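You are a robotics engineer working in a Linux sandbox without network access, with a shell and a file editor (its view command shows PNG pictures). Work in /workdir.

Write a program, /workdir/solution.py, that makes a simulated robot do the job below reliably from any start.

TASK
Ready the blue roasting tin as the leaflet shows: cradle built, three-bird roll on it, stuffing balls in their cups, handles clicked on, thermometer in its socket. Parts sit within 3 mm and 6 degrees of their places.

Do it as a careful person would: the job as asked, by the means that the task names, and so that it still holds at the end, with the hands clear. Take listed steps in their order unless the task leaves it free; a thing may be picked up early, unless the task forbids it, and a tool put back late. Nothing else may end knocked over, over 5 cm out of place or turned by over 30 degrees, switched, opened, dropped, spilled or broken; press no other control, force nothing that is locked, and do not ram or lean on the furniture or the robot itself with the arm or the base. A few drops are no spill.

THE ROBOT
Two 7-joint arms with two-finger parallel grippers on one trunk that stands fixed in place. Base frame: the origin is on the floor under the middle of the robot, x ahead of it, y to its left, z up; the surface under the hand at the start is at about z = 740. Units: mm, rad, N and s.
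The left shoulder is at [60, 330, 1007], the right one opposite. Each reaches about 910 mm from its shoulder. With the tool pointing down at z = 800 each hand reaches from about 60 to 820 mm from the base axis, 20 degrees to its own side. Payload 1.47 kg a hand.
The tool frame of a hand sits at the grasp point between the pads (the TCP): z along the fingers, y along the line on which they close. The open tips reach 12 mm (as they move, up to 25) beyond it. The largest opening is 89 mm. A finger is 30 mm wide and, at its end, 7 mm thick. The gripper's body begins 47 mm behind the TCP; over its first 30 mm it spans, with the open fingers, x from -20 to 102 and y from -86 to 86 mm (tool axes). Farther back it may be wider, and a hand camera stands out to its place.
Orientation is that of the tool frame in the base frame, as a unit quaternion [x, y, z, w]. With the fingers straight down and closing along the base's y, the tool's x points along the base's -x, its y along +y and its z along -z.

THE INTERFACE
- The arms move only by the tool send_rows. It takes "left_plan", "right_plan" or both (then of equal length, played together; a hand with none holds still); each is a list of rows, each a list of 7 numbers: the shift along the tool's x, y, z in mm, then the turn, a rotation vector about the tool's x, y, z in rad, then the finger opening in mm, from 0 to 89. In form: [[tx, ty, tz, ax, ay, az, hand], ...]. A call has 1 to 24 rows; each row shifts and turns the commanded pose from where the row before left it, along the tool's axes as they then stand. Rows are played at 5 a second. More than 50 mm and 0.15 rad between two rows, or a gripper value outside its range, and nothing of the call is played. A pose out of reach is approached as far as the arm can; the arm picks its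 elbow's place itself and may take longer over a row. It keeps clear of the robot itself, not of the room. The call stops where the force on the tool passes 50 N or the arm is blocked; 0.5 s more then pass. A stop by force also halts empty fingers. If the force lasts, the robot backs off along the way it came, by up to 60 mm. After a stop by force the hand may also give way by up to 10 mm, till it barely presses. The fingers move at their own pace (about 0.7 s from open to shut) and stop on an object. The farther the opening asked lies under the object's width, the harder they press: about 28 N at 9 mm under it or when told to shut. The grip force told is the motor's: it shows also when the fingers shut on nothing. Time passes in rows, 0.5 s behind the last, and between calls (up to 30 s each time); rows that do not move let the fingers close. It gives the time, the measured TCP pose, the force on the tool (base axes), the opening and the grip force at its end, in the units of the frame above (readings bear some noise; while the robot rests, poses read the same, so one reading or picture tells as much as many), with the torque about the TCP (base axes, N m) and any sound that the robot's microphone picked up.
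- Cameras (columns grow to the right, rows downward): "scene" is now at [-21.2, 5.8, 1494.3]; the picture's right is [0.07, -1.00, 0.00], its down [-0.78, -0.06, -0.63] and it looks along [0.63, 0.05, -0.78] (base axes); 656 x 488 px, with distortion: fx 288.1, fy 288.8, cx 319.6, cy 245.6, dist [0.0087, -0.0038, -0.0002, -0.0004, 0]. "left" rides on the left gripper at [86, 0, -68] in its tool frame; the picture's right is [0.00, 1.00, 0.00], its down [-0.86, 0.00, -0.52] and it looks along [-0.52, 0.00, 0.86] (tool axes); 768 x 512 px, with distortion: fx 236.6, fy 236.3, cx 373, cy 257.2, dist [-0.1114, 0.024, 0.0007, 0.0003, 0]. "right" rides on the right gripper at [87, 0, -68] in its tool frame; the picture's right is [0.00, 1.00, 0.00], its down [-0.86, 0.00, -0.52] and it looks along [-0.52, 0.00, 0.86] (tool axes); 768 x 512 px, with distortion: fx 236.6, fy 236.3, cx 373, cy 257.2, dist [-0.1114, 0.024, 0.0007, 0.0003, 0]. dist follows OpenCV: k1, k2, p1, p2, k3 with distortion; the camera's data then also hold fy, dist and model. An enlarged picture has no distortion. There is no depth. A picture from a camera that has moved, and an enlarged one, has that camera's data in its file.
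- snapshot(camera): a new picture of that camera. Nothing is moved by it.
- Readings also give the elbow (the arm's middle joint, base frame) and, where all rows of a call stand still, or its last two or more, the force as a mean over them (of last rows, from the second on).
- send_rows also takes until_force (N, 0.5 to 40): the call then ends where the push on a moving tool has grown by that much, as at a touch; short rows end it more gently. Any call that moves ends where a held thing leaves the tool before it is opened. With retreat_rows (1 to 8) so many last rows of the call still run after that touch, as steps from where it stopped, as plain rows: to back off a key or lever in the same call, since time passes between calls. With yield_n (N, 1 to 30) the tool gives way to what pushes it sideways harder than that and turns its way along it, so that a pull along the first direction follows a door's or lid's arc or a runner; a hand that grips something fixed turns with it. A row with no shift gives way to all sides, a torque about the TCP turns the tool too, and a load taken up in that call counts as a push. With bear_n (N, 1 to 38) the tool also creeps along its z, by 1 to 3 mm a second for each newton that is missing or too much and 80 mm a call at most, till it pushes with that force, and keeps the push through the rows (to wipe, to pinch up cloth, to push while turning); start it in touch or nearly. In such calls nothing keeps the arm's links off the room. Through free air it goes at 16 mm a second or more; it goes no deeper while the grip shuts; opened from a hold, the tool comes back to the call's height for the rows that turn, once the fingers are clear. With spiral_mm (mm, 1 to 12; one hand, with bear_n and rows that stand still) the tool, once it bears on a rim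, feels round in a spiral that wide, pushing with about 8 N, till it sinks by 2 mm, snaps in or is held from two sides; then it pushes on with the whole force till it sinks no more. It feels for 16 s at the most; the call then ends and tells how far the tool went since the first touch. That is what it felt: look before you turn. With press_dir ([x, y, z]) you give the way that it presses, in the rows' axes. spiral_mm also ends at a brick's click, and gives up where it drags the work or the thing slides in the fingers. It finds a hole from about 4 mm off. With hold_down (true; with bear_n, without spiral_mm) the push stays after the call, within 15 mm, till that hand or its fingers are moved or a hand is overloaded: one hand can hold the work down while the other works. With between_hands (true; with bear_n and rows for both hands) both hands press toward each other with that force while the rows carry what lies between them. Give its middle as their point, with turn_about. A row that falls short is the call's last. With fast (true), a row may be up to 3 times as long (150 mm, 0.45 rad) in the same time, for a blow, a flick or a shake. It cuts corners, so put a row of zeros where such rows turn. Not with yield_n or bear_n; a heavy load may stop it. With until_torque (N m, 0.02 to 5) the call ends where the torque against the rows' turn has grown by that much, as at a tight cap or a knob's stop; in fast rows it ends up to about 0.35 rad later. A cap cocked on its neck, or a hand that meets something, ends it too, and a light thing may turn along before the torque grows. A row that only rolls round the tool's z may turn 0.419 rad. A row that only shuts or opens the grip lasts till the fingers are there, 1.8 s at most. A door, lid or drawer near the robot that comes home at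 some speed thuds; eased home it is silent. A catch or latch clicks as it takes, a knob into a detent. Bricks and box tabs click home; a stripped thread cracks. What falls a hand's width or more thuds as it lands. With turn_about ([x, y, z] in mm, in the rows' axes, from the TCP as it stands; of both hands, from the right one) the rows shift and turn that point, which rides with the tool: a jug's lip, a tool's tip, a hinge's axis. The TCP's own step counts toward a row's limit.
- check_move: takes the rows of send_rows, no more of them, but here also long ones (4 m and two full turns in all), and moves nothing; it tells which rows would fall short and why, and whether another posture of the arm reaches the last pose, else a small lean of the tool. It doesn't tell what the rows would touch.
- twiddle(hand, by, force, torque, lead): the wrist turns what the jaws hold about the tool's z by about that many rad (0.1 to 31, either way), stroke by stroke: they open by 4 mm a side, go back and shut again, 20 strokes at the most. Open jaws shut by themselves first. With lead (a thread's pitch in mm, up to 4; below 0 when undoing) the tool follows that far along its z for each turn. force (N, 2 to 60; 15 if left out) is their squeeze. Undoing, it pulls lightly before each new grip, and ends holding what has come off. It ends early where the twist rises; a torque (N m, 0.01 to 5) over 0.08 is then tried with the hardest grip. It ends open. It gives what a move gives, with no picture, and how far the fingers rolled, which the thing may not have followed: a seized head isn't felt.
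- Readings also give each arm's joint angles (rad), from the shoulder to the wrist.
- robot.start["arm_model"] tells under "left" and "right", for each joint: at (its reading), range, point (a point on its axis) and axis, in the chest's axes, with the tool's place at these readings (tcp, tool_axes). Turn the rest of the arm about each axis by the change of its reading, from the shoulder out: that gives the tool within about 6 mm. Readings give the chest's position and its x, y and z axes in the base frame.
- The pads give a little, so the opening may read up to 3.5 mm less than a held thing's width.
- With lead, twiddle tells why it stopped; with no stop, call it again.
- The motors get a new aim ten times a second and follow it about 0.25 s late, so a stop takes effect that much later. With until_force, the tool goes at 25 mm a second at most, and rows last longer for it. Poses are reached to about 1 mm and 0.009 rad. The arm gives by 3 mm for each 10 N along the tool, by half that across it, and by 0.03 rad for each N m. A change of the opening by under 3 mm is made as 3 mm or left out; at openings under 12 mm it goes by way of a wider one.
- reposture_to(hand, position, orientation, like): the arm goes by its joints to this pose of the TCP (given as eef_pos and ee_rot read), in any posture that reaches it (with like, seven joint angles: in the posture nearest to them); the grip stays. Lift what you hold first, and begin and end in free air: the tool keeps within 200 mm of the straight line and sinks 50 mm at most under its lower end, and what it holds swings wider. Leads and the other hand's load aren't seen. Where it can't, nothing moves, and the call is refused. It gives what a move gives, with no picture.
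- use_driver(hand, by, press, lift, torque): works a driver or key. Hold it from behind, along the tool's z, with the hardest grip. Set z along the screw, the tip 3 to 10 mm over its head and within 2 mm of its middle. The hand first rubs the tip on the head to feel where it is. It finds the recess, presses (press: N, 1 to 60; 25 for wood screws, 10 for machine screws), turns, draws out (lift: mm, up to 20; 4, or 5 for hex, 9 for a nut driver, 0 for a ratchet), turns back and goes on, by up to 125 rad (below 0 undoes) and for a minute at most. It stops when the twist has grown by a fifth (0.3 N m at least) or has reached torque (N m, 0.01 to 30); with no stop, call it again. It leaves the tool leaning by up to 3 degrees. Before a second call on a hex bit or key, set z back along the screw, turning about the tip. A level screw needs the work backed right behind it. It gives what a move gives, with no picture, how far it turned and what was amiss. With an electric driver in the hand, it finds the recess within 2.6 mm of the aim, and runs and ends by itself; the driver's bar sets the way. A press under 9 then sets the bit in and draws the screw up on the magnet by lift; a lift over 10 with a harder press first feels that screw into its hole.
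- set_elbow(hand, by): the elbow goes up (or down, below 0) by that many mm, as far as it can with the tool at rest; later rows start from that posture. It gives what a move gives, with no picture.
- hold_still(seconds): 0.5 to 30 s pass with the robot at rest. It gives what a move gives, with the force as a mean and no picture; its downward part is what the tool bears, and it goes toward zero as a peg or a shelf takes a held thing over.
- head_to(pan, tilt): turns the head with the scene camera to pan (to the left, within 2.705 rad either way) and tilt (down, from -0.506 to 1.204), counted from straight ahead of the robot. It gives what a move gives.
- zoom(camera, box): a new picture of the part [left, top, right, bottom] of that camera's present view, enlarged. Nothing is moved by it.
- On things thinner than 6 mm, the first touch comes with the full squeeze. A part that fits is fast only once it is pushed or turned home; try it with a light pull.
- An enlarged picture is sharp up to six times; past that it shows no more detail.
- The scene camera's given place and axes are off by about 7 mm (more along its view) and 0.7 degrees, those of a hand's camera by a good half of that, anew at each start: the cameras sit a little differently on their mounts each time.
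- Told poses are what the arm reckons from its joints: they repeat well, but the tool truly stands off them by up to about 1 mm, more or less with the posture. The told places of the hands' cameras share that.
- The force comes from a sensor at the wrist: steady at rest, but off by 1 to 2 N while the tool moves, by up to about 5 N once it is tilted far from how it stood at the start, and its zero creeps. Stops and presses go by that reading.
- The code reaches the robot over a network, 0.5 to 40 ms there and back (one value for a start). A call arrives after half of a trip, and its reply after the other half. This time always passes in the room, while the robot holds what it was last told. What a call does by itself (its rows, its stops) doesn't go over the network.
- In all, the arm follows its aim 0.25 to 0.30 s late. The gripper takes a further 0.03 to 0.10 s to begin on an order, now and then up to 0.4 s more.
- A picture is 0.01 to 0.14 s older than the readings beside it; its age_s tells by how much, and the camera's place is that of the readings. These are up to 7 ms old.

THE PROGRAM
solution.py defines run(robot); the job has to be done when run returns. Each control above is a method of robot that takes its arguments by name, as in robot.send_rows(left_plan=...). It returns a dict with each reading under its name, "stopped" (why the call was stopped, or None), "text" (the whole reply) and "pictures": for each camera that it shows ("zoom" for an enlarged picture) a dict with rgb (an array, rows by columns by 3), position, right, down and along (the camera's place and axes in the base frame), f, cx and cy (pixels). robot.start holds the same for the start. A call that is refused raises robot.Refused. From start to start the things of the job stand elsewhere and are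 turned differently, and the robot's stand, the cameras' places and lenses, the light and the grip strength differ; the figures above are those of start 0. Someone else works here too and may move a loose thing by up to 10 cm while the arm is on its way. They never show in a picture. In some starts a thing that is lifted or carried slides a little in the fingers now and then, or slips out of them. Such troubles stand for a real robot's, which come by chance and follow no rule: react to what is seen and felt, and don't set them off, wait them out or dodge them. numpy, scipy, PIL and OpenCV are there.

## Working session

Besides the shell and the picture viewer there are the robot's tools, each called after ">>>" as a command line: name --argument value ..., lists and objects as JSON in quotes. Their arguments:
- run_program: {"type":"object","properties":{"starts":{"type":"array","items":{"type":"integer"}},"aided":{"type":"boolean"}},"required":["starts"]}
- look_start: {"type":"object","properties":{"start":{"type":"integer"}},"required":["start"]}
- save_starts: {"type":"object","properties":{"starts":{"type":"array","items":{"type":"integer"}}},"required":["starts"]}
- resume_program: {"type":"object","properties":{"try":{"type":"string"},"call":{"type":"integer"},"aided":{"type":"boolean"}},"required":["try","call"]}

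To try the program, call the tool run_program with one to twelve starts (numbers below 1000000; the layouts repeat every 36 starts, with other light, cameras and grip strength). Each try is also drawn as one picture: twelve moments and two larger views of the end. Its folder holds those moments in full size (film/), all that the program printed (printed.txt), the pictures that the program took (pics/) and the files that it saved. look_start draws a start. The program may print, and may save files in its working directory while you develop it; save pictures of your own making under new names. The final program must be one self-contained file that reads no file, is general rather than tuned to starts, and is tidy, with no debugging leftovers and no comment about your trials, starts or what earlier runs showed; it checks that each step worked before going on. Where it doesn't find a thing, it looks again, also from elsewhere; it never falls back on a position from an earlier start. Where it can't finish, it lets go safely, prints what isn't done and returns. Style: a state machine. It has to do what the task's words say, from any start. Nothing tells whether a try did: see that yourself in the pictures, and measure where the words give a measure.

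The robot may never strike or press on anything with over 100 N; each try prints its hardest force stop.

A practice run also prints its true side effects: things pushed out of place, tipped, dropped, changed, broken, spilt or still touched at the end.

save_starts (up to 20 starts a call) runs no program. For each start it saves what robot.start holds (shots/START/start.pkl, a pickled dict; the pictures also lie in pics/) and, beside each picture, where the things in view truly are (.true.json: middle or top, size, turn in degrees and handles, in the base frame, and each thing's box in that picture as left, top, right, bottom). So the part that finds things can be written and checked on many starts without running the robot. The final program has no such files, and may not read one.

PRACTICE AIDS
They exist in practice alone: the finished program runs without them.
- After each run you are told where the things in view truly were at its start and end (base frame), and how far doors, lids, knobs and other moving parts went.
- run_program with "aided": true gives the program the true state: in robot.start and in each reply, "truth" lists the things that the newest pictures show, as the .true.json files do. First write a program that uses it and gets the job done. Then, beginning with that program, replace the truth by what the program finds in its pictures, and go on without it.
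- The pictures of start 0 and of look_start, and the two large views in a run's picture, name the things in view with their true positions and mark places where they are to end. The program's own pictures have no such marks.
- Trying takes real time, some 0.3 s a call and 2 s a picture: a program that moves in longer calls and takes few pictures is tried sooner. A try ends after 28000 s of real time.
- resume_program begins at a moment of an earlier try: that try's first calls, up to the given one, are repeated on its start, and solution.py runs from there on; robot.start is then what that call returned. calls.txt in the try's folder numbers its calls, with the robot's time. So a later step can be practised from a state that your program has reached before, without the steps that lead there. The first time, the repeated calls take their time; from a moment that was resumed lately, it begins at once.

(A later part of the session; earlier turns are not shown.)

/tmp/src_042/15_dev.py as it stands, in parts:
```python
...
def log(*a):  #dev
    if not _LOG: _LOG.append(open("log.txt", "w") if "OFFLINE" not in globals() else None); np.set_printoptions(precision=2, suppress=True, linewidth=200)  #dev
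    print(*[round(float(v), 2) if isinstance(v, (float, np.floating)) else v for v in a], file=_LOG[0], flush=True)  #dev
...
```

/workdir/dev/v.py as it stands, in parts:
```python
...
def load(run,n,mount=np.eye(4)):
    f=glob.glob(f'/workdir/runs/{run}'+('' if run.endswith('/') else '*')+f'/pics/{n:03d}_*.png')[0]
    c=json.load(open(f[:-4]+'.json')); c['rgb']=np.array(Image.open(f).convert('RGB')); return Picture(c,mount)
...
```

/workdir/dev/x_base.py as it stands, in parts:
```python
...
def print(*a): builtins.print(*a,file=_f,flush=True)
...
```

```bash
cd /workdir && for r in 042_start3 042_start10; do echo $r; grep -n -B8 -A3 "no clear way" runs/$r/log.txt | cut -c1-170; done; grep -n -B14 -A3 "missed the thermometer" runs/042_start3/log.txt | cut -c1-190
```

```text
042_start3
1847-strays thermometer [('(732.5 157.2 760.0 yaw 88.0 z 0.090 -0.995 -0.037)', 0.7), ('(731.8 163.1 757.9 yaw -105.5 z -0.028 -0.338 -0.941)', 0.24)]
1848-== CHOOSE
1849-checkpoint 87 call 674
1850-== CONFIRM
1851-== CHOOSE
1852-checkpoint 88 call 674
1853-move left thermometer (729.7 151.4 777.9 yaw -82.1 z 0.145 0.308 -0.940) -> (399.9 -120.0 779.5 yaw 30.0 z 0.005 0.003 -1.000) False
1854-== AIM
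1855:SETBACK there is no clear way for the arm
1856-== RECOVER
1857-checkpoint 89 call 674
1858-== SURVEY
042_start10
1791-    l t 1044.2 [497.72 250.57 926.35] e [ 0.72  0.01  0.25  0.07 -0.02  0.13] F [-0.1 -0.6 -0.6] M [ 0.07 -0.04  0.02] gap 49.9 0.1 q [-0.122 -0.220 0.309 2.485 0.08
1792-play 10 {}
1793-    l t 1046.8 [526.55 286.08 916.03] e [0.43 0.49 0.13 0.21 0.04 0.13] F [-0.7 -0.5 -0.4] M [ 0.07 -0.12  0.02] gap 49.9 0.1 q [-0.241 -0.155 0.342 2.501 0.136 0.41
1794-play 10 {}
1795-    l t 1049.3 [554.95 321.59 906.28] e [-0.04  0.48 -0.69  0.04 -0.03  0.27] F [-0.5 -0.3 -0.5] M [ 0.03 -0.1   0.01] gap 49.9 0.1 q [-0.319 -0.065 0.349 2.498 0.25
1796-play 16 {}
1797-    l t 1053.0 [653.47 288.29 833.73] e [-0.28  0.64  0.03  0.17 -0.06  0.05] F [-0.6 -0.3 -0.5] M [ 0.04 -0.13  0.02] gap 49.9 0.0 q [0.101 0.389 0.030 2.210 0.452 
1798-    zoom 185 [231, 184, 425, 313]
1799:SETBACK there is no clear way for the arm
1800-== RECOVER
1801-checkpoint 86 call 658
1802-play 9 {'until_force': 15}
1789-play 6 {}
1790-    l t 1038.1 [725.6   79.88 846.71] e [ 0.85 -0.34 -0.36  0.16  0.    0.24] F [-0.7 -0.3 -0.6] M [ 0.1  -0.12 -0.03] gap 23.9 0.1 q [0.510 1.082 0.035 0.799 -0.586 1.337 -1.459]  
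1791-play 6 {}
1792-    l t 1039.9 [734.7   98.08 813.61] e [ 0.37 -0.25  0.49  0.16  0.    0.24] F [-0.6 -0.1 -0.7] M [ 0.07 -0.11 -0.04] gap 23.9 0.2 q [0.480 1.110 0.028 0.843 -0.597 1.260 -1.449]  
1793-    zoom 189 [316, 190, 522, 327]
1794-  fit thermometer (749.7 128.4 759.4 yaw 135.2 z 0.847 -0.529 -0.055) moved [ 0.    0.89 -0.06 -0.03 -0.   -0.  ] proof 0.63
1795-play 11 {'until_force': 4}
1796-    l t 1042.8 [741.6  112.48 786.91] e [ 0.4   0.05 -0.4   0.27 -0.05  0.05] F [-0.8 -0.1 -0.6] M [ 0.06 -0.13 -0.06] gap 23.9 0.1 q [0.456 1.145 0.021 0.857 -0.604 1.204 -1.442]  
1797-play 1 {}
1798-    l t 1043.7 [741.6  112.48 786.91] e [ 0.4   0.05 -0.4   0.27 -0.05  0.05] F [-0.9  0.2 -0.6] M [ 0.02 -0.14 -0.07] gap 3.9 0.1 q [0.456 1.145 0.021 0.857 -0.604 1.204 -1.442]  
1799-play 1 {}
1800-    l t 1044.9 [741.6  112.48 787.01] e [ 0.35  0.05 -0.48  0.27 -0.05  0.05] F [-0.8  0.  -0.6] M [ 0.04 -0.14 -0.07] gap 23.9 0.1 q [0.456 1.145 0.021 0.857 -0.604 1.204 -1.442]  
1801-play 7 {}
1802-    l t 1046.8 [725.4   80.38 846.41] e [0.74 0.07 0.08 0.16 0.   0.24] F [-1.   0.3 -0.5] M [ 0.   -0.15 -0.07] gap 23.9 0.0 q [0.510 1.079 0.033 0.808 -0.586 1.333 -1.457]  
1803:SETBACK the fingers missed the thermometer
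1804-== RECOVER
1805-checkpoint 85 call 653
1806-play 9 {'until_force': 15}
```

```bash
cd /workdir && cat dev/why.py | head -40; sed -n 1,25p dev/tinset.py; sed -n 1740,1806p runs/042_start3/log.txt | grep -v "^play\|^    l t\|^    r t" | cut -c1-200; sed -n 1806,1960p runs/042_start3/log.txt | grep -v "^play\|^    l t\|^    r t\|zoom" | cut -c1-200
```

```text
import sys; sys.path.insert(0,'/workdir/dev')
from plantest2 import *
# why.py RUN STATE KIND : best room of each grip for the loose thing
def why(w,hands,t):
    kind=t.kind; cl=w.clutter(t)
    for gi,g in enumerate(kind.grips):
        rows=[]
        for h in hands:
            for tw in kind.twins:
                T=t.pose@tw@g.pose; lean=np.degrees(np.arccos(-T[2,2]))
                if lean>62: continue
                st=[float(strain(h.side,P)) for P in (T,backed(T),raised(T,50))]
                wide=g.width+kind.margin
                rh=min(cl.round_hand(P,gp,12) for P,gp in ((T,wide),(T,g.width),(backed(T,20),wide),(backed(T),wide),(raised(T,20),g.width)))
                ra=min(cl.round_arm(h.side,P) for P in (T,backed(T),raised(T,50)))
                rows.append((np.isfinite(st).all(),round(min(rh,ra/2 if np.isfinite(ra) else -99),1),h.name[0],ang(T),np.round(st,1),round(rh,1),round(ra,1)))
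        rows.sort(key=lambda r:(not r[0],-r[1]))
        if rows: print(gi,'R' if g.rough else ' ',*rows[0][2:])
if __name__=='__main__':
    j=state(sys.argv[1],int(sys.argv[2])); w=j.world
    print('room',pv(w.room.pose),'tin',pv(w.tin.pose),'stand',w.stand and pv(w.stand.pose),len(w.lumps))
    for t in w.loose:
        if t.kind.name==sys.argv[3]: print(pv(t.pose)); why(w,j.hands,t)
import sys; sys.path.insert(0,'/workdir/dev')
from fits import *
class R: start={}
def state(r,n): return v._revive(pickle.load(open(f'/workdir/runs/{rundir(r)}/state{n:03d}.pkl','rb'))[2],{},R)
def tinset(r,truth):
    L=open(f'/workdir/runs/{rundir(r)}/log.txt').read().split('\n'); F=[f for f in fits(r) if f[0]=='tin']; k=-1; out=[]; cp=None; st=''
    for l in L:
        if l.startswith('== '): st=l[3:]
        if l.startswith('checkpoint'): cp=int(l.split()[1])
        m=re.match(r' +([lr]) t .* gap ([\d.]+)',l)
        if m: side,gap=m.group(1),float(m.group(2))
        if l.startswith('  fit tin'):
            k+=1
            if st not in('CARRY','CHECK'): continue
            job=state(r,cp+(st=='CHECK')); h=[h for h in job.hands if h.name[0]==side][0]
            p=pic(r,F[k][1][0],F[k][2][0]); p.tool=p.told@inverse(h.camera_on_tool)
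            fingers=Shape(mesh=100.0)
            for (low,high),s in itertools.product(finger_boxes(gap),(1,-1)): fingers.box(low*[1,s,1],high*[1,s,1])
            p.fingers=list(fingers.solids_at(p.tool)); job.world.move_tin(truth)
            job.world.shade([p],job.world.tin,job.held if st=='CARRY' else None); p.number=F[k][1][0]; p.fields={}
            out.append((r,side,st,len(job.world.placed),p.number,p.pose,p.screens,[(t.kind.name,t.pose) for t in job.world.placed]))
    return out
if __name__=='__main__':
    T=flat(665,60,740,-90)
    S=tinset('011',T)+tinset('015',T); pickle.dump(S,open('/workdir/dev/tinset.pkl','wb')); print(len(S))
== CLICK
click True -9.78
== CHECK
    zoom 185 [53, 60, 451, 326]
    zoom 186 [38, 73, 396, 311]
  fit tin (518.1 159.0 739.5 yaw 0.6 z 0.001 0.003 1.000) moved [ 0.01 -0.06 -0.54 -0.16  0.05 -0.05] proof 0.8
  fit handle (423.8 157.9 826.7 yaw 90.5 z 0.000 0.000 1.000) moved [-0.09 -0.7   0.    0.    0.   -0.18] proof 0.72
  fit handle (423.3 157.5 829.0 yaw 90.3 z 0.006 0.004 1.000) moved [-0.5  -0.19  2.34  0.35  0.24 -0.35] proof 0.72
placed handle [-0.09 -0.7   0.    0.    0.   -0.18]
== CHOOSE
checkpoint 84 call 641
move left thermometer (739.7 109.5 783.3 yaw -128.6 z 0.302 0.581 -0.756) -> (392.7 -124.2 791.3 yaw -60.0 z 0.229 0.132 -0.965) False
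== AIM
    zoom 187 [236, 163, 438, 298]
    zoom 188 [308, 164, 510, 299]
  fit thermometer (749.3 127.6 759.3 yaw 135.2 z 0.847 -0.529 -0.055) moved [-0.22 -0.48  0.19 -1.88 -2.33  0.  ] proof 0.63
  fit thermometer (749.1 127.3 759.6 yaw 133.9 z 0.843 -0.535 -0.049) moved [-0.45 -0.81  0.21 -1.49 -2.68  0.  ] proof 0.64
== GRASP
    zoom 189 [316, 190, 522, 327]
  fit thermometer (749.7 128.4 759.4 yaw 135.2 z 0.847 -0.529 -0.055) moved [ 0.    0.89 -0.06 -0.03 -0.   -0.  ] proof 0.63
SETBACK the fingers missed the thermometer
== RECOVER
checkpoint 85 call 653
== SURVEY
leaflet (782.3 189.7 740.0 yaw -0.2 z 0.000 0.000 1.000) 0.86
  in view tin (518.1 159.1 740.0 yaw 0.7 z 0.000 0.000 1.000) 0.84
  in view thermometer (749.3 127.6 759.3 yaw 135.2 z 0.847 -0.529 -0.055) -0.01
thermometer corners [0.51, 0.27, 0.17, 0.24, 0.16, 0.2, 0.25]
  found thermometer (732.1 156.0 759.4 yaw -82.5 z 0.118 -0.993 0.000)
== CHOOSE
checkpoint 86 call 664
== CONFIRM
searching [732.07 155.98 759.4 ] [196, 197, 198] close thermometer
strays thermometer [('(732.5 157.2 760.0 yaw 88.0 z 0.090 -0.995 -0.037)', 0.7), ('(731.8 163.1 757.9 yaw -105.5 z -0.028 -0.338 -0.941)', 0.24)]
== CHOOSE
checkpoint 87 call 674
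== CONFIRM
== CHOOSE
checkpoint 88 call 674
move left thermometer (729.7 151.4 777.9 yaw -82.1 z 0.145 0.308 -0.940) -> (399.9 -120.0 779.5 yaw 30.0 z 0.005 0.003 -1.000) False
== AIM
SETBACK there is no clear way for the arm
== RECOVER
checkpoint 89 call 674
== SURVEY
leaflet (782.3 189.8 740.0 yaw -0.2 z 0.000 0.000 1.000) 0.86
  in view tin (518.1 159.1 740.0 yaw 0.7 z 0.000 0.000 1.000) 0.84
  in view thermometer (732.5 157.2 760.0 yaw 88.0 z 0.090 -0.995 -0.037) 0.59
== CHOOSE
checkpoint 90 call 683
move left thermometer (729.2 156.2 778.7 yaw -84.8 z 0.174 0.053 -0.983) -> (395.7 -122.5 778.8 yaw 30.0 z 0.229 0.132 -0.965) False
== AIM
  fit thermometer (732.5 157.4 759.4 yaw 88.4 z 0.088 -0.995 -0.039) moved [ 0.59  0.04 -0.1   0.1   0.13 -0.  ] proof 0.75
  fit thermometer (732.5 157.4 759.4 yaw 88.5 z 0.089 -0.995 -0.040) moved [ 0.62  0.04 -0.12  0.09  0.16 -0.  ] proof 0.75
== GRASP
  fit thermometer (732.6 157.4 759.4 yaw 88.4 z 0.090 -0.995 -0.039) moved [ 0.    0.05  0.01 -0.09  0.   -0.  ] proof 0.72
held [ 0.09  0.11  0.14 -0.14 -0.19  0.11]
  fit thermometer (732.6 158.0 759.0 yaw 18.6 z 0.088 -0.995 -0.043) moved [ 0.57 -0.01 -0.42 -0.05  0.1  -0.  ] proof 0.85
  in hand [-0.29 -0.03  0.71 -0.14 -0.29  0.07]
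== LIFT
  fit thermometer (733.4 158.1 809.1 yaw 19.1 z 0.089 -0.995 -0.045) moved [-0.02  0.    0.    0.    0.1   0.  ] proof 0.84
  in hand [-0.26 -0.03  0.69 -0.14 -0.39  0.07]
  fit thermometer (733.4 158.1 809.1 yaw 19.1 z 0.088 -0.995 -0.045) moved [-0.02  0.    0.    0.    0.09 -0.  ] proof 0.85
  in hand [-0.26 -0.03  0.69 -0.14 -0.38  0.07]
  slid? [0.85 0.84 0.85]
== CARRY
checkpoint 91 call 696
  fit thermometer (399.5 -119.5 810.8 yaw 30.9 z 0.839 0.481 0.255) moved [-0.1   0.    0.08 -0.    0.08  0.  ] proof 0.78
  in hand [-0.19 -0.03  0.61 -0.14 -0.37  0.07]
  fit thermometer (399.5 -119.5 810.9 yaw 30.9 z 0.839 0.481 0.256) moved [-0.14  0.    0.14 -0.    0.05  0.  ] proof 0.79
  in hand [-0.14 -0.03  0.57 -0.14 -0.34  0.07]
  slid? [0.79 0.78 0.79]
== SEAT
checkpoint 92 call 700
seat height -0.21 error [ 0.24 -0.75]
== RELEASE
checkpoint 93 call 706
== CHOOSE
checkpoint 94 call 709
move right thermometer (412.6 -113.7 771.3 yaw 30.0 z -0.472 -0.268 -0.840) -> (640.5 160.5 841.6 yaw 0.7 z 0.669 0.008 -0.743) True
== AIM
```

```bash
cd /workdir && cat src/40_arm.py
```

```text
# ---------------------------------------------------------------- what an arm can reach, and the room it needs

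def shoulder(side):
    return np.array([60.0, 330.0 * side, 1007.0])


def parking_place(side):
    return np.array([230.0, 360.0, 1200.0] if side > 0 else [260.0, -450.0, 1170.0])


def dot(a, b):
    return (a * b).sum(-1)


def posture(side, T):
    """Joint angles with the elbow up, and the places of elbow and wrist, for tool poses T (any leading axes)."""
    upper, fore, upper_bend, fore_bend = 297.7, 351.2, 0.177, 0.223
    x, z = T[..., :3, 0], T[..., :3, 2]
    flange = T[..., :3, 3] - 247 * z - shoulder(side)
    forearm = unit(flange * [1, 1, 0])
    for _ in range(6):
        offset = unit(forearm - z * dot(forearm, z)[..., None])
        wrist = flange - 76 * offset
        span, outward = np.linalg.norm(wrist, axis=-1), unit(wrist * [1, 1, 0])
        rise = np.arcsin(wrist[..., 2] / span)
        at_shoulder = np.arccos(((upper ** 2 + span ** 2 - fore ** 2) / (2 * upper * span)).clip(-1, 1))
        at_wrist = np.arccos(((fore ** 2 + span ** 2 - upper ** 2) / (2 * fore * span)).clip(-1, 1))
        pitch = (rise - at_wrist - fore_bend)[..., None]
        forearm = outward * np.cos(pitch) + Z * np.sin(pitch)

    def angle(a, b, axis):
        return np.arctan2(dot(np.cross(a, b), axis), dot(a, b))

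    joints = np.stack([-side * angle(X, outward, Z), np.pi / 2 - rise - at_shoulder - upper_bend, 0 * span,
                       upper_bend + fore_bend + at_shoulder + at_wrist,
                       -side * angle(np.cross(Z, outward), np.cross(forearm, z), forearm),
                       np.arccos(dot(forearm, z).clip(-1, 1)), -side * angle(offset, x, z)], -1)
    lift = (rise + at_shoulder)[..., None]
    return joints, shoulder(side) + upper * (outward * np.cos(lift) + Z * np.sin(lift)), shoulder(side) + wrist


def strain(side, T, slack=0.0):
    """How awkward tool poses are for the arm; infinite where it can't take them. slack eases the limits."""
    joints = posture(side, T)[0]
    to_other_hand = np.linalg.norm(T[..., :3, 3] - 247 * T[..., :3, 2] - parking_place(-side) - 60 * Z, axis=-1)
    inward, q = joints[..., 0], np.moveaxis(np.abs(joints), -1, 0)
    able = ((inward < 1.3 + slack) & (q[3] > 0.66 - slack) & (q[3] < 2.9) & (q[4] < 1.9 + slack)
            & (q[5] > 0.3 - slack) & (q[5] < 2.6) & (q[6] < 2.75 + slack) & (to_other_hand > 200 - 200 * slack))
    cost = (2.5 * (inward - 0.6).clip(0) + 6 * (-0.6 - joints[..., 1]).clip(0) + 6 * (0.95 - q[3]).clip(0)
            + 0.3 * q[4] + 3 * (0.6 - q[5]).clip(0) + 0.1 * q[6] + 2 * (q[6] - 1.9).clip(0))
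    return np.where(able, cost, np.inf)


def finger_boxes(gap):
    """Boxes (low and high corner, tool frame) round the finger on the +y side: pad, backing and links."""
    y, tip = gap / 2, fingertips(gap)
    return np.array([[(-15, y, tip - 45), (15, y + 7, tip)],
                     [(-9, y, tip - 45), (9, y + 13, tip - 9)],
                     [(-15, max(y - 20, 0), -47), (15, y + 18, tip - 41)],
                     [(-9, y, -80), (9, y + 34, tip - 51)],
                     [(-9, y, -85), (9, min(y + 52, 86), tip - 60)]])


BODY_BOXES = np.array([[(-26, 0, -85), (26, 52, -47)], [(-38, 0, -170), (38, 52, -85)],
                       [(-56, 0, -126), (0, 20, -83)], [(68, 0, -105), (106, 20, -58)],
                       [(25, 0, -135), (90, 12, -88)]], float)


def box_distance(points, boxes):
    outside = np.maximum(boxes[:, None, 0] - points, points - boxes[:, None, 1])
    return np.sqrt((outside.clip(0) ** 2).sum(-1)) + outside.max(-1).clip(None, 0)


def link_distance(points, a, b):
    along = ((points - a) @ (b - a) / ((b - a) @ (b - a))).clip(0, 1)
    return np.linalg.norm(points - a - along[:, None] * (b - a), axis=1)


class Clutter:
    """Points on everything that hand and arm have to keep clear of."""

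    FAR = 30.0

    def __init__(self, points):
        points = points[np.unique(np.rint(points / 1.5) @ [1e8, 1e4, 1], return_index=True)[1]]
        self.points = points[points[:, 2] > TABLE + 2]
        self.tall = self.points[self.points[:, 2] > TABLE + 60]
        self.tree = cKDTree(self.points)
        self.patches = {}

    def gap_to(self, points):
        return min(self.tree.query(points, distance_upper_bound=self.FAR)[0].min(), self.FAR)

    def near(self, point):
        cell = tuple(np.rint(point / 30) * 30)
        if cell not in self.patches:
            self.patches[cell] = self.points[self.tree.query_ball_point(cell, 185)]
        return self.patches[cell]

    def round_hand(self, T, gap, most=FAR):
        """Free space round the gripper at pose T."""
        boxes = np.r_[finger_boxes(gap), BODY_BOXES]
        slope = T[2, :3]
        lowest = ((T[2, 3] + boxes[:, :, 0] * slope[0]).min(1) + (boxes[:, :, 2] * slope[2]).min(1)
                  - boxes[:, 1, 1] * abs(slope[1]))
        x, y, z = local = T[:3, :3].T @ (self.near(carry(T, (20, 0, -65))) - T[:3, 3]).T
        np.abs(y, out=y)
        half = np.where(z > -47 + most, 15, np.where(x > 0, 106, 56))
        local = local[:, (z < 25 + most) & (np.abs(x) < half + most) & (y < min(gap / 2 + 52, 86) + most)]
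        return min(box_distance(local.T, boxes).min(initial=most), 2 * (lowest.min() - TABLE))

    def round_arm(self, side, T):
        """Free space round the wrist and the forearm."""
        _, elbow, wrist = posture(side, T)
        neck, flange = carry(T, [(0, 0, -185), (0, 0, -255)])
        hinge, middle = 35 * unit(np.cross(wrist - elbow, T[:3, 2])), 0.6 * wrist + 0.4 * elbow
        links = ((neck, flange, 50), (flange, wrist, 52), (wrist - hinge, wrist + hinge, 52), (wrist, middle, 62),
                 (middle, elbow, 84))
        return min(min(link_distance(self.tall, a, b).min(initial=1e3), min(a[2], b[2]) - TABLE) - radius
                   for a, b, radius in links)

    def round(self, side, T, gap, most=FAR):
        return min(self.round_hand(T, gap, most), self.round_arm(side, T) / 2)


def tool_pose(place, yaw, lean=(0.0, 0.0)):
    """Fingers down, the camera's side toward yaw; lean (degrees along x and y) swings the fingertips that way."""
    return twist([*place, lean[1], -lean[0], 0]) @ turn(Z, yaw) @ turn(X, 180)


def tool_angles(T):
    """The yaw and lean of tool_pose."""
    lean = unit(T[:2, 2]) * np.degrees(np.arccos(np.clip(-T[2, 2], -1, 1)))
    return yaw_of(inverse(tool_pose((0, 0, 0), 0, lean) @ turn(X, 180)) @ T), lean


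def raised(T, by):
    return shift(0, 0, by) @ T


def sweep(side, A, B):
    """Poses in a straight line from A to B, with the wrist turning the way that keeps it off its stop."""
    ends = []
    for T in (A, B):
        yaw, lean = tool_angles(T)
        x, y = T[:2, 3] - shoulder(side)[:2]
        bearing = np.degrees(np.arctan2(y, x) + side * posture(side, T)[0][6])
        ends.append(np.r_[T[:3, 3], bearing + wrap(yaw - bearing), lean])
    change = ends[1] - ends[0]
    count = int(max(np.linalg.norm(change[:3]) / 20, np.linalg.norm(change[3:]) / 6)) + 2
    return np.array([tool_pose(v[:3], v[3], v[4:]) for v in np.linspace(*ends, count)])
```

```bash
cd /workdir && python3 - <<'E'
import re,glob,numpy as np,collections
np.set_printoptions(precision=2,suppress=True,linewidth=200)
D=collections.defaultdict(list)
for f in sorted(glob.glob('runs/04[02]_*/log.txt')):
    row=[]
    for l in open(f):
        m=re.match(r'placed (\w+) \[(.*)\]',l)
        if m:
            v=np.array(m[2].split(),float); D[m[1]].append(v)
            if m[1] in('rod','roll'): row.append('%s%.1f'%('R' if m[1]=='roll' else '',v[0]))
    print(f[5:16],' '.join(row))
for k,v in D.items():
    v=np.array(v); d=np.linalg.norm(v[:,:3],axis=1)
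    print(k,len(v),'mean',v.mean(0),'sd',v.std(0),'dist pct',np.percentile(d,[50,90,99,100]))
E
cat src/60_world.py
```

```text
040_start0/ 0.7 2.2 1.1 1.2 0.9 2.9 1.1 0.9 1.3 1.3 1.2 1.2 R1.5 R1.3 R2.1
040_start1/ 0.3 -0.5 0.8 -0.9 0.8 0.5 1.0 -0.3 0.8 -0.7 R-0.6 R-0.4 R-0.2
040_start11 0.5 0.9 -0.3 -0.8 0.5 0.3 0.6 -0.8 1.3 0.2 R-0.4 R0.3 R0.3
040_start12 0.2 -0.1 0.6 0.7 -0.5 0.3 0.3 0.6 1.0 0.1 R-1.8 R-1.8 R-1.8
040_start16 -0.9 0.1 -0.1 0.0 0.1 -0.3 0.0 -0.3 -0.3 -0.2 -0.4 R1.4 R1.0 R1.1
040_start17 -0.4 -0.5 -0.8 -0.8 0.5 -0.2 -0.8 -1.0 R-0.6 R0.2 R-0.4
040_start2/ 0.5 1.0 -0.6 0.2 0.4 1.1 1.3 -0.2 0.8 1.0 R-0.8 R-0.4 R-0.1
040_start5/ 0.3 -0.1 0.4 -0.3 0.5 0.1 0.6 -0.0 0.8 -0.5 R0.3 R-0.4 R-0.6
040_start7/ 0.2 -0.6 0.1 -0.1 0.5 0.1 -0.3 R2.7 R0.1 R0.2 R-0.0
040_start9/ 0.7 -0.6 -0.8 0.2 -0.6 0.3 -1.0 -0.8 -0.8 0.2 R1.2 R1.1 R-0.7
042_start10 -0.1 -0.3 -0.8 -0.6 -0.3 0.1 0.2 -0.3 0.2 R-1.3 R-1.2 R-1.1
042_start13 -0.4 1.6 0.0 0.3 1.2 0.7 2.1 0.5 1.1 1.6 R-0.3 R0.2 R1.0
042_start14 0.5 0.7 0.7 -0.2 -0.2 0.5 0.6 0.3 -0.1 -0.3
042_start15 0.6 0.7 0.7 0.7 0.8 1.0 0.9 -0.2 0.2 0.2 R-0.3 R0.1 R-0.2
042_start3/ -0.7 0.2 0.3 -0.1 -1.7 0.3 0.0 -1.9 0.2 R0.5 R-0.1 R0.2
042_start4/ 0.1 0.3 -0.8 0.9 0.4 0.3 0.3 -0.9 1.1 0.4 -0.1 R-1.5 R-1.4 R-1.1
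042_start6/ -0.7 0.7 0.4 0.5 -0.5 -0.1 -0.3 0.1 1.1 -0.5 0.4 -0.2 0.7 1.9 R1.5 R2.2
042_start8/ 0.0 0.1 -0.1 1.0 -0.3 -0.1 0.2 -0.5 2.7 -0.6 R-1.9 R-1.2 R-1.2
frame 60 mean [ 0.15  0.07  0.    0.    0.   -0.07] sd [0.47 0.43 0.   0.   0.   0.15] dist pct [0.62 0.84 1.13 1.19]
rod 181 mean [ 0.23  0.16  0.04  0.    0.   -0.1 ] sd [0.73 0.64 0.48 0.   0.04 0.26] dist pct [0.81 1.49 2.78 7.2 ]
roll 51 mean [-0.06  0.09  0.    0.    0.    0.14] sd [1.09 0.77 0.   0.   0.   0.43] dist pct [1.16 2.08 2.84 2.88]
ball 347 mean [ 0.03 -0.14  0.22  0.    0.    0.  ] sd [0.81 1.09 0.47 0.   0.   0.  ] dist pct [1.23 2.14 3.24 3.68]
handle 32 mean [-0.1   0.01  0.    0.    0.   -0.07] sd [0.6  0.74 0.   0.   0.   0.29] dist pct [0.78 1.31 2.41 2.86]
thermometer 19 mean [-0.1  -0.09  0.04  0.05  0.19  0.  ] sd [1.18 0.52 0.18 0.23 0.81 0.  ] dist pct [0.79 2.47 2.65 2.65]
# ---------------------------------------------------------------- what is known about the table

class Setback(Exception):
    """A step didn't work out."""


class World:
    """Poses are in the base frame, but that of the held part is in the tool frame.

    doubts are finds that a close look did not bear out. sightings counts close looks at the tin where it now stands."""

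    def __init__(self, hands=()):
        self.hands, self.steps = hands, leaflet_steps()
        self.room = Thing(ROOM, flat(230, 570, TABLE, 0))
        self.tin = self.tray = self.stand = self.held = None
        self.leaflets, self.racks, self.loose, self.doubts = [], {}, [], []
        self.lumps, self.cached, self.sightings = np.zeros((0, 3)), (None, None), 0

    @property
    def places(self):
        return [place for step in self.steps for place in step]

    @property
    def placed(self):
        return [place.part for place in self.places if place.part]

    def due(self):
        """The next place to fill: of the empty ones in the first unfinished step, the hardest to reach."""
        def distance(place):
            return min(np.linalg.norm((self.tin.pose @ place.pose)[:3, 3] - shoulder(side)) for side in (1, -1))

        empty = ([place for place in step if not place.part] for step in self.steps)
        return max(next(filter(None, empty), []), key=distance, default=None)

    def missing(self, kind):
        return kind.count - sum(thing.kind is kind for thing in (*self.placed, *self.loose, self.held) if thing)

    def mistakes(self):
        return [thing for thing in self.doubts if sum(overlap(thing, other) for other in self.doubts) > 1]

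    def things(self, without=None):
        things = self.room, *self.leaflets, *self.racks.values(), self.tin, self.tray, self.stand, *self.placed, *self.loose
        return [thing for thing in things if thing and thing is not without]

    def clutter(self, without=None):
        things = self.things(without)
        state = (len(self.lumps), *(thing.pose.tobytes() for thing in things))
        if state != self.cached[0]:
            self.cached = state, Clutter(np.concatenate([self.lumps] + [thing.skin for thing in things]))
        return self.cached[1]

    def bounds(self):
        """The corners of the part of the table on which the kit may lie."""
        return self.room.pose[:2, 3] + [10, -980], self.room.pose[:2, 3] + [770, -10]

    def in_tin(self, point):
        return (np.abs(carry(inverse(self.tin.pose), point)[:2]) < (148, 108)).all()

    def floor(self, point):
        on_tray = self.tray and (np.abs(carry(inverse(self.tray.pose), point)[:2]) < 116).all()
        return TABLE + TIN_FLOOR * bool(on_tray or self.in_tin(point))

    def move_tin(self, T):
        self.tin.pose = flat(*T[:2, 3], TABLE, yaw_of(T))
        for place in self.places:
            if place.part:
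                place.part.pose = self.tin.pose @ place.pose

    def install(self, thing, place):
        self.loose.remove(thing)
        place.part, thing.pose = thing, self.tin.pose @ place.pose

    def shade(self, pictures, thing):
        """Tells the pictures what may stand between them and the thing."""
        near = [other for other in self.things(thing) if np.linalg.norm(other.pose[:3, 3] - thing.pose[:3, 3]) < 290]
        for picture in pictures:
            picture.screens = [*picture.fingers, *(solid for other in near for solid in other.solids)]
            if self.held and picture.fingers and thing.kind not in (self.held.kind, self.held.kind.squashed):
                picture.screens += list(self.held.kind.shape.solids_at(picture.tool @ self.held.pose))

    def fit(self, pictures, thing, *spans):
        """The thing's pose by close pictures, or None if they don't bear it out. A later span has to fit clearly better."""
        kind, best, needed = thing.kind, None, thing.kind.proof
        self.shade(pictures, thing)
        for span in spans:
            T, proof = kind.locate(pictures, thing.pose, span)
            log("  fit", kind.name, pv(T), "moved", untwist(inverse(thing.pose) @ T), "proof", proof)  #dev
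            _FITS.append((kind.name, [p.number for p in pictures], [p.pose for p in pictures], T, proof))  #dev
            if proof > needed:
                best, needed = T, proof + 0.07
        return best

    def find_room(self, picture, span):
        T, proof = locate([picture], ROOM.shape, self.room.pose, [span, span, 0, 0, 0, 0], 1.0)
        log("room", pv(T), proof)  #dev
        if proof < 0.2:
            raise Setback("the table's edges are not in sight")
        return T

    def find_leaflets(self, view):
        T, proof = locate([view.picture], LEAFLET.shape, self.room.pose @ shift(608, -430), [100, 100, 0, 0, 0, 3], 1.5)
        log("leaflet", pv(T), proof)  #dev
        if proof < 0.4:
            raise Setback("the leaflet is not in sight")
        self.leaflets = [Thing(LEAFLET, T), Thing(LEAFLET, T @ shift(-12, -715))]

    def find_tin(self, view):
        if self.tin and self.in_view(view, self.tin, 1.5):
            return
        found = view.hunt(TIN, *self.bounds(), wipe=False)
        if not found:
            raise Setback("the tin is not in sight")
        ends, self.sightings = [found[0].pose @ flip for flip in HALF_TURNS], 0
        if self.placed:
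            self.move_tin(min(ends, key=lambda T: apart(T, self.tin.pose)[1]))
        else:
            self.tin = Thing(TIN, max(ends, key=lambda T: support([view.picture], TIN.shape, T)))
        log("tin", pv(self.tin.pose))  #dev

    def share_shown(self, pictures, thing):
        """How much of the thing's outline is in these pictures and not hidden by something else."""
        def count(framed):
            return sum(len(picture.outline(thing.kind.shape, thing.pose, framed=framed)[0]) for picture in pictures)

        self.shade(pictures, thing)
        shown = count(True)
        for picture in pictures:
            picture.screens = []
        return shown / max(count(False), 1)

    def in_view(self, view, thing, share):
        """Whether the view shows the thing about where it is thought to be, with that share of the usual proof."""
        self.shade([view.whole], thing)
        proof = locate([view.whole], thing.kind.shape, thing.pose, level_span(thing.pose, 5, 0), 1.0)[1]
        log("  in view", thing.kind.name, pv(thing.pose), proof)  #dev
        return bool(proof > share * thing.kind.proof)

    def forget_absent(self, view):
        self.loose = [thing for thing in self.loose
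                      if self.share_shown([view.whole], thing) < 0.5 or self.in_view(view, thing, 0.7)]

    def hunt(self, view, kind, count=1):
        things = view.hunt(kind, *self.bounds(), count, self.loose + self.mistakes()) if count > 0 else []
        for thing in things:
            height = thing.pose[2, 3] + self.floor(thing.pose[:3, 3]) - TABLE
            thing.pose[:3, 3] = view.picture.at_height(view.picture.project(thing.pose[:3, 3]), height)
            log("  found", kind.name, pv(thing.pose))  #dev
        return things

    def find_parts(self, view):
        """Adds the loose parts that the view shows clearly to those that are known. Returns those that need a close look."""
        for thing in (*self.leaflets, self.tin, *self.placed, *self.loose):
            view.cover(thing)
        self.tray = self.tray or next(iter(view.hunt(TRAY, *self.bounds(), wipe=False)), None)
        self.stand = self.stand or next(iter(self.hunt(view, STAND)), None)
        if self.stand:
            view.cover(self.stand)
        for kind in (ROLL, BALL, HANDLE):
            self.loose += self.hunt(view, kind, self.missing(kind))
        for kind, rack in RACKS.items():
            for row in self.hunt(view, rack.row, self.missing(kind) // kind.count):
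                self.racks[kind] = Thing(rack.kind, row.pose)
                self.loose += [Thing(kind, row.pose @ slot) for slot in rack.slots]
        suspects = [thing for kind in RACKS for thing in self.hunt(view, kind, self.missing(kind))]
        for thing in filter(None, (self.tray, *self.racks.values())):
            view.cover(thing)
        lumps = view.lumps()
        self.lumps = lumps[lumps[:, 0] > self.bounds()[0][0]]
        view.wipe(morph(view.masks["tinted"] | view.masks["brown"], cv2.MORPH_DILATE, 9))
        if self.missing(THERMOMETER):
            suspects += self.hunt(view, THERMOMETER, 2)
            suspects += [Thing(THERMOMETER, self.stand.pose @ IN_STAND)] if self.stand else []
        return suspects

    def verify(self, pictures, place, tolerance):
        """Measures a part against its place. One that is off counts as loose again, and one that isn't seen as lost."""
        thing = place.part
        spans = [[6, 6, 1, 0, 0, 0]] if thing.kind is BALL else [[6, 6, 0, 0, 0, 3], [6, 6, 6, 3, 3, 3]]
        T = self.fit(pictures, thing, *spans)
        log("placed", thing.kind.name, None if T is None else untwist(inverse(thing.pose) @ T))  #dev
        if T is not None:
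            miss = np.linalg.norm((T - thing.pose)[:3, 3] * [1, 1, 0.6])
            if miss < tolerance or thing.kind is HANDLE:
                return True
            thing.pose = T
            self.loose.append(thing)
        place.part = None
        return False

    def verify_shown(self, pictures, kinds, tolerance):
        for place in self.places:
            if place.part and place.kind in kinds and self.share_shown(pictures, place.part) > 0.65:
                self.verify(pictures, place, tolerance)

    def adopt(self):
        """Counts loose parts as placed that already sit in a place of the present step."""
        step = next((step for step in self.steps if not all(place.part for place in step)), [])
        for place, thing in itertools.product(step, self.loose):
            if not place.part and thing.kind is place.kind and thing.kind is not HANDLE and thing in self.loose:
                twins = self.tin.pose @ place.pose @ np.array(place.kind.twins)
                if any(distance < 1.5 and angle < 8 for distance, angle in (apart(T, thing.pose) for T in twins)):
                    self.install(thing, place)

    def take_stock(self, pictures):
        """Checks the known parts against close pictures; those that have gone count as missing."""
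        for thing in list(self.loose):
            if self.share_shown(pictures, thing) > 0.65:
                T = self.fit(pictures, thing, level_span(thing.pose, 6, 4, 2, 1))
                if T is None:
                    self.loose.remove(thing)
                else:
                    thing.pose = T

    def could_lie(self, thing):
        """Whether the thing would rest on the table or on something known, rather than be sunk in or float."""
        lowest, (low, high) = thing.skin[:, 2].min() - TABLE, self.bounds()
        if (thing.pose[:2, 3] < low - 10).any() or (thing.pose[:2, 3] > high + 10).any():
            return False
        return -4 < lowest < 8 or (lowest > 0 and self.clutter().gap_to(thing.skin) < 6)

    def find_strays(self, pictures, kind, point, reach, certainty):
        """Adds the missing parts of a kind that the pictures show for certain within reach of point. Returns likely ones."""
        while self.missing(kind):
            found = strays(self, pictures, kind, point, reach)
            log("strays", kind.name, [(pv(t.pose), round(float(p), 2)) for t, p in found[:4]])  #dev
            if not found or found[0][1] < certainty:
                return [thing for thing, proof in found[:2] if proof > kind.proof]
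            thing = found[0][0]
            _FITS.append((kind.name, [p.number for p in pictures], [p.pose for p in pictures], thing.pose, found[0][1]))  #dev
            self.loose.append(thing)
            self.lumps = self.lumps[cKDTree(thing.skin[:, :2]).query(self.lumps[:, :2])[0] > 25]
        return []


def strays(world, pictures, kind, point, reach):
    """Things of a kind that would account for what the known things leave unexplained, with their proof, the best first."""
    known, leads = world.things(), []
    rests = [T for some in kind.rests.values() for T in some] + list(kind.tumbles)
    for picture in pictures:
        picture.screens = [*picture.fingers, *(solid for board in world.leaflets for solid in board.solids)]
        view = Overview(from_above([picture], point - reach - 130, point + reach + 130))
        view.picture.screens = picture.screens
        view.picture = view.picture.without(known)
        for board in world.leaflets:
            view.cover(board)
        leads += view.leads(kind, kind.colour or "edges", rests, point[:2] - reach, point[:2] + reach, True)[:15]
    views, tried, found = [picture.without(known) for picture in pictures], [], []
    for _, T in sorted(leads, key=lambda lead: -lead[0]):
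        if len(tried) < 12 and not any(distance < 10 and angle < 15 for distance, angle in (apart(T, S) for S in tried)):
            tried.append(T)
            T, proof = kind.locate(views, T, level_span(T, 12, 6, 20, 12), 1.0)
            if proof > 0.7 * kind.proof:
                found.append(max((T, proof), kind.locate(views, T, level_span(T, 5, 5, 5, 10)), key=lambda find: find[1]))
    things, others = [], [other for other in world.loose + world.placed if other.kind is kind]
    for T, proof in sorted(found, key=lambda find: -find[1]):
        thing = Thing(kind, T)
        if world.could_lie(thing) and not any(apart(other.pose, T)[0] < 5 for other in others):
            things.append((thing, proof))
            others.append(thing)
    return things
```

```bash
cd /workdir && ls shots/3 shots/3/pics; python3 -c "
import json;d=json.load(open('shots/3/pics/000_scene.true.json'));print(type(d),len(d));
import itertools
for x in (d if isinstance(d,list) else list(d.items()))[:30]: print(str(x)[:200])"; grep -n "CUPS\|def tin_shape" -A1 src/25_parts.py | head -20; sed -n '/def tin_shape/,/return/p' src/25_parts.py
```

```text
shots/3:
pics
start.pkl

shots/3/pics:
000_left.json
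000_left.png
000_left.true.json
000_right.json
000_right.png
000_right.true.json
000_scene.json
000_scene.png
000_scene.true.json
<class 'dict'> 2
('time_s', 0.0)
('things', [{'name': 'blue roasting tin', 'centre': [519.0, 159.0, 758.0], 'size': [300.0, 220.0, 36.0], 'yaw': 1.0, 'tilt': 0, 'foot_top_z': [740.0, 776.0], 'box': [287, 182, 398, 291]}, {'name': 'cr
6:CUPS = [(x, y) for x in (-99, -33, 33, 99) for y in (-85.7, 85.7)]
7-NOTCHES = [(0, 25.4), (21, 35.9), (-21, 35.9), (41.8, 42.0), (-41.8, 42.0)]
--
11:def tin_shape():
12-    """Origin on the table under the middle, x toward the thermometer's socket."""
--
19:    for x, y in CUPS:
20-        s.circle(17.55, 9, shift(x, y)).circle(14.6, 9, shift(x, y))
def tin_shape():
    """Origin on the table under the middle, x toward the thermometer's socket."""
    s = Shape(3.0)
    for radius, (k, (x, y)) in itertools.product((15, 12), enumerate([(135, 95), (95, 135)] * 2)):
        corner = turn(Z, 90 * k) @ shift(x, y)
        s.circle(radius, 28.85, corner, 0, 90).line([(radius, 0, 28.85), (radius, -2 * y, 28.85)], corner)
    for k in (1, -1):
        s.box((-147, k * 107, 0), (147, k * 110, 28.6)).box((k * 147, -107, 0), (k * 150, 107, 28.6))
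    for x, y in CUPS:
        s.circle(17.55, 9, shift(x, y)).circle(14.6, 9, shift(x, y))
    s.skin = np.r_[s.skin, s.points]
    for x, k in itertools.product((SLOT_X, -SLOT_X), (1, -1)):
        at = shift(x) @ np.diag([1.0, k, 1.0, 1.0])
        s.line([(-3.35, 58.25, 22.8), (3.35, 58.25, 22.8)], at)
        for j in (1, -1):
            s.box((x + j * 3.35, k * 29.85, 3), (x + j * 7.75, k * 62.5, 19.8))
            s.box((x + j * 5.4, k * 29.85, 3), (x + j * 7.75, k * 62.5, 22.8))
            s.line([(j * 5.4, 58.25, 22.8), (j * 5.4, 29.85, 22.8), (j * 7.75, 29.85, 22.8), (j * 7.75, 62.5, 22.8),
                    (0, 62.5, 22.8)], at)
            s.line([(j * 3.35, 58.25, 19.8), (j * 3.35, 29.85, 19.8)], at)
    s.cylinder(9.6, 3, 34.2, shift(SOCKET_X), rims=())
    return s.circle(8.5, 36, shift(SOCKET_X)).circle(4.3, 34.2, shift(SOCKET_X))
```

```bash
cd /workdir && grep -H -B2 "placed thermometer" runs/04[02]_*/log.txt | sed 's/runs\///; s/\/log.txt//' | grep -v "^--" | grep -v placed | cut -c1-170; grep -H -B3 "thermometer doesn't sit right" runs/0[34]*/log.txt | sed 's/runs\///; s/\/log.txt//' | cut -c1-170
```

```text
040_start0-  fit thermometer (665.3 -69.4 807.0 yaw -89.7 z 0.000 0.000 1.000) moved [0.85 0.24 0.   0.   0.   0.  ] proof 0.82
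040_start0-  fit thermometer (665.5 -69.5 808.1 yaw -89.7 z 0.005 0.001 1.000) moved [ 0.92  0.39  1.09 -0.28 -0.03 -0.  ] proof 0.82
040_start1-  fit thermometer (558.0 164.1 807.0 yaw -11.6 z 0.000 0.000 1.000) moved [-2.42  0.18  0.    0.    0.    0.  ] proof 0.76
040_start1-  fit thermometer (560.1 163.4 808.6 yaw -11.6 z -0.001 0.001 1.000) moved [-0.22 -0.08  1.64 -0.03 -0.06  0.  ] proof 0.76
040_start1-  fit thermometer (559.6 163.8 807.0 yaw -11.5 z 0.000 0.000 1.000) moved [0.   0.03 0.   0.   0.   0.  ] proof 0.77
040_start1-  fit thermometer (560.3 163.5 808.5 yaw -11.5 z -0.010 -0.004 1.000) moved [ 0.76 -0.12  1.49  0.33 -0.55  0.  ] proof 0.77
040_start11-  fit thermometer (664.4 -21.7 807.0 yaw -89.7 z 0.000 0.000 1.000) moved [ 2.36 -1.21  0.    0.    0.    0.  ] proof 0.9
040_start11-  fit thermometer (664.4 -21.6 807.1 yaw -89.7 z -0.009 -0.017 1.000) moved [ 2.3  -1.16  0.09  0.51  0.96 -0.  ] proof 0.9
040_start11-  fit thermometer (664.9 -19.6 807.0 yaw -89.8 z 0.000 0.000 1.000) moved [ 0.34 -0.31  0.    0.    0.    0.  ] proof 0.71
040_start11-  fit thermometer (664.8 -19.3 807.8 yaw -89.8 z -0.001 0.005 1.000) moved [ 0.07 -0.4   0.78  0.03 -0.3   0.  ] proof 0.71
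040_start12-  fit thermometer (565.4 -67.9 807.0 yaw -89.9 z 0.000 0.000 1.000) moved [-0.59  0.33  0.    0.    0.    0.  ] proof 0.91
040_start12-  fit thermometer (565.4 -68.0 807.5 yaw -89.9 z 0.001 0.004 1.000) moved [-0.5   0.39  0.52 -0.08 -0.23 -0.  ] proof 0.91
040_start16-  fit thermometer (711.7 209.7 807.0 yaw -1.5 z 0.000 0.000 1.000) moved [ 0.97 -0.29  0.    0.    0.    0.  ] proof 0.84
040_start16-  fit thermometer (710.7 209.7 807.7 yaw -1.5 z -0.003 0.001 1.000) moved [-0.05 -0.31  0.74 -0.05 -0.18 -0.  ] proof 0.86
040_start17-  fit thermometer (393.3 169.3 807.0 yaw 172.2 z 0.000 0.000 1.000) moved [-0.13  0.55  0.    0.    0.    0.  ] proof 0.83
040_start17-  fit thermometer (393.5 169.3 807.5 yaw 172.2 z 0.005 -0.003 1.000) moved [-0.37  0.53  0.48 -0.11 -0.33 -0.  ] proof 0.85
040_start2-  fit thermometer (565.4 -68.4 807.0 yaw -90.0 z 0.000 0.000 1.000) moved [-0.9   0.21  0.    0.    0.    0.  ] proof 0.89
040_start2-  fit thermometer (565.5 -68.5 807.7 yaw -90.0 z -0.008 0.010 1.000) moved [-0.79  0.32  0.66  0.47 -0.56 -0.  ] proof 0.89
040_start5-  fit thermometer (543.6 191.5 807.0 yaw 89.5 z 0.000 0.000 1.000) moved [-1.55  0.51  0.    0.    0.    0.  ] proof 0.65
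040_start5-  fit thermometer (544.7 194.2 808.0 yaw 89.5 z -0.004 0.005 1.000) moved [ 1.15 -0.55  1.05 -0.21  0.31 -0.  ] proof 0.69
040_start7-  fit thermometer (675.6 172.2 807.0 yaw -1.5 z 0.000 0.000 1.000) moved [0.28 0.74 0.   0.   0.   0.  ] proof 0.83
040_start7-  fit thermometer (675.5 172.1 807.8 yaw -1.5 z 0.002 0.006 1.000) moved [ 0.17  0.62  0.76 -0.36  0.09  0.  ] proof 0.82
040_start9-  fit thermometer (468.6 187.9 807.0 yaw 98.9 z 0.000 0.000 1.000) moved [-0.49 -0.5   0.    0.    0.    0.  ] proof 0.91
040_start9-  fit thermometer (468.4 187.9 808.4 yaw 98.9 z 0.010 -0.005 1.000) moved [-0.39 -0.24  1.37  0.52 -0.35  0.  ] proof 0.91
042_start10-  fit thermometer (397.6 61.9 807.0 yaw -169.2 z 0.000 0.000 1.000) moved [-2.64 -0.05  0.    0.    0.    0.  ] proof 0.76
042_start10-  fit thermometer (395.6 61.6 807.8 yaw -169.2 z -0.017 -0.002 1.000) moved [-0.59 -0.11  0.77  0.09  1.   -0.  ] proof 0.78
042_start10-  fit thermometer (395.1 61.9 807.0 yaw -169.4 z 0.000 0.000 1.000) moved [-0.12 -0.47  0.    0.    0.    0.  ] proof 0.71
042_start10-  fit thermometer (396.4 61.9 808.9 yaw -169.4 z -0.012 0.002 1.000) moved [-1.38 -0.23  1.86  0.22  0.68 -0.  ] proof 0.76
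042_start13-  fit thermometer (564.9 -71.2 807.0 yaw -90.1 z 0.000 0.000 1.000) moved [1.83 0.7  0.   0.   0.   0.  ] proof 0.57
042_start13-  fit thermometer (564.9 -70.9 807.8 yaw -90.0 z -0.018 -0.063 0.998) moved [1.55 0.63 0.82 1.03 3.62 0.  ] proof 0.75
042_start15-  fit thermometer (564.2 -18.6 807.0 yaw -89.7 z 0.000 0.000 1.000) moved [ 0.48 -0.83  0.    0.    0.    0.  ] proof 0.85
042_start15-  fit thermometer (564.3 -18.8 808.3 yaw -89.7 z 0.002 0.012 1.000) moved [ 0.61 -0.7   1.29 -0.14 -0.71  0.  ] proof 0.86
042_start3-  fit thermometer (647.1 160.0 807.0 yaw 0.6 z 0.000 0.000 1.000) moved [ 0.01 -0.34  0.    0.    0.    0.  ] proof 0.89
042_start3-  fit thermometer (647.0 160.0 807.2 yaw 0.6 z 0.019 0.002 1.000) moved [-0.07 -0.37  0.18 -0.12  1.07 -0.  ] proof 0.9
042_start4-  fit thermometer (564.1 -69.7 807.0 yaw -89.9 z 0.000 0.000 1.000) moved [-0.07 -0.64  0.    0.    0.    0.  ] proof 0.91
042_start4-  fit thermometer (564.2 -69.8 807.6 yaw -89.9 z -0.005 0.006 1.000) moved [ 0.02 -0.54  0.56  0.31 -0.35 -0.  ] proof 0.91
042_start8-  fit thermometer (614.4 -69.2 807.0 yaw -89.6 z 0.000 0.000 1.000) moved [ 0.2  -0.46  0.    0.    0.    0.  ] proof 0.88
042_start8-  fit thermometer (614.4 -69.1 807.3 yaw -89.6 z 0.003 -0.002 1.000) moved [ 0.16 -0.45  0.25 -0.18  0.14  0.  ] proof 0.88
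030_start13-  fit thermometer (566.0 -67.7 807.0 yaw -90.1 z 0.000 0.000 1.000) moved [-1.54  1.57  0.    0.    0.    0.  ] proof 0.74
030_start13-  fit thermometer (564.7 -69.3 807.9 yaw -90.1 z -0.004 -0.013 1.000) moved [ 0.05  0.32  0.88  0.25  0.74 -0.  ] proof 0.73
030_start13-placed thermometer [-1.54  1.57  0.    0.    0.    0.  ]
030_start13:SETBACK the thermometer doesn't sit right
--
040_start1-  fit thermometer (558.0 164.1 807.0 yaw -11.6 z 0.000 0.000 1.000) moved [-2.42  0.18  0.    0.    0.    0.  ] proof 0.76
040_start1-  fit thermometer (560.1 163.4 808.6 yaw -11.6 z -0.001 0.001 1.000) moved [-0.22 -0.08  1.64 -0.03 -0.06  0.  ] proof 0.76
040_start1-placed thermometer [-2.42  0.18  0.    0.    0.    0.  ]
040_start1:SETBACK the thermometer doesn't sit right
--
040_start11-  fit thermometer (664.4 -21.7 807.0 yaw -89.7 z 0.000 0.000 1.000) moved [ 2.36 -1.21  0.    0.    0.    0.  ] proof 0.9
040_start11-  fit thermometer (664.4 -21.6 807.1 yaw -89.7 z -0.009 -0.017 1.000) moved [ 2.3  -1.16  0.09  0.51  0.96 -0.  ] proof 0.9
040_start11-placed thermometer [ 2.36 -1.21  0.    0.    0.    0.  ]
040_start11:SETBACK the thermometer doesn't sit right
--
042_start10-  fit thermometer (397.6 61.9 807.0 yaw -169.2 z 0.000 0.000 1.000) moved [-2.64 -0.05  0.    0.    0.    0.  ] proof 0.76
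042_start10-  fit thermometer (395.6 61.6 807.8 yaw -169.2 z -0.017 -0.002 1.000) moved [-0.59 -0.11  0.77  0.09  1.   -0.  ] proof 0.78
042_start10-placed thermometer [-2.64 -0.05  0.    0.    0.    0.  ]
042_start10:SETBACK the thermometer doesn't sit right
```

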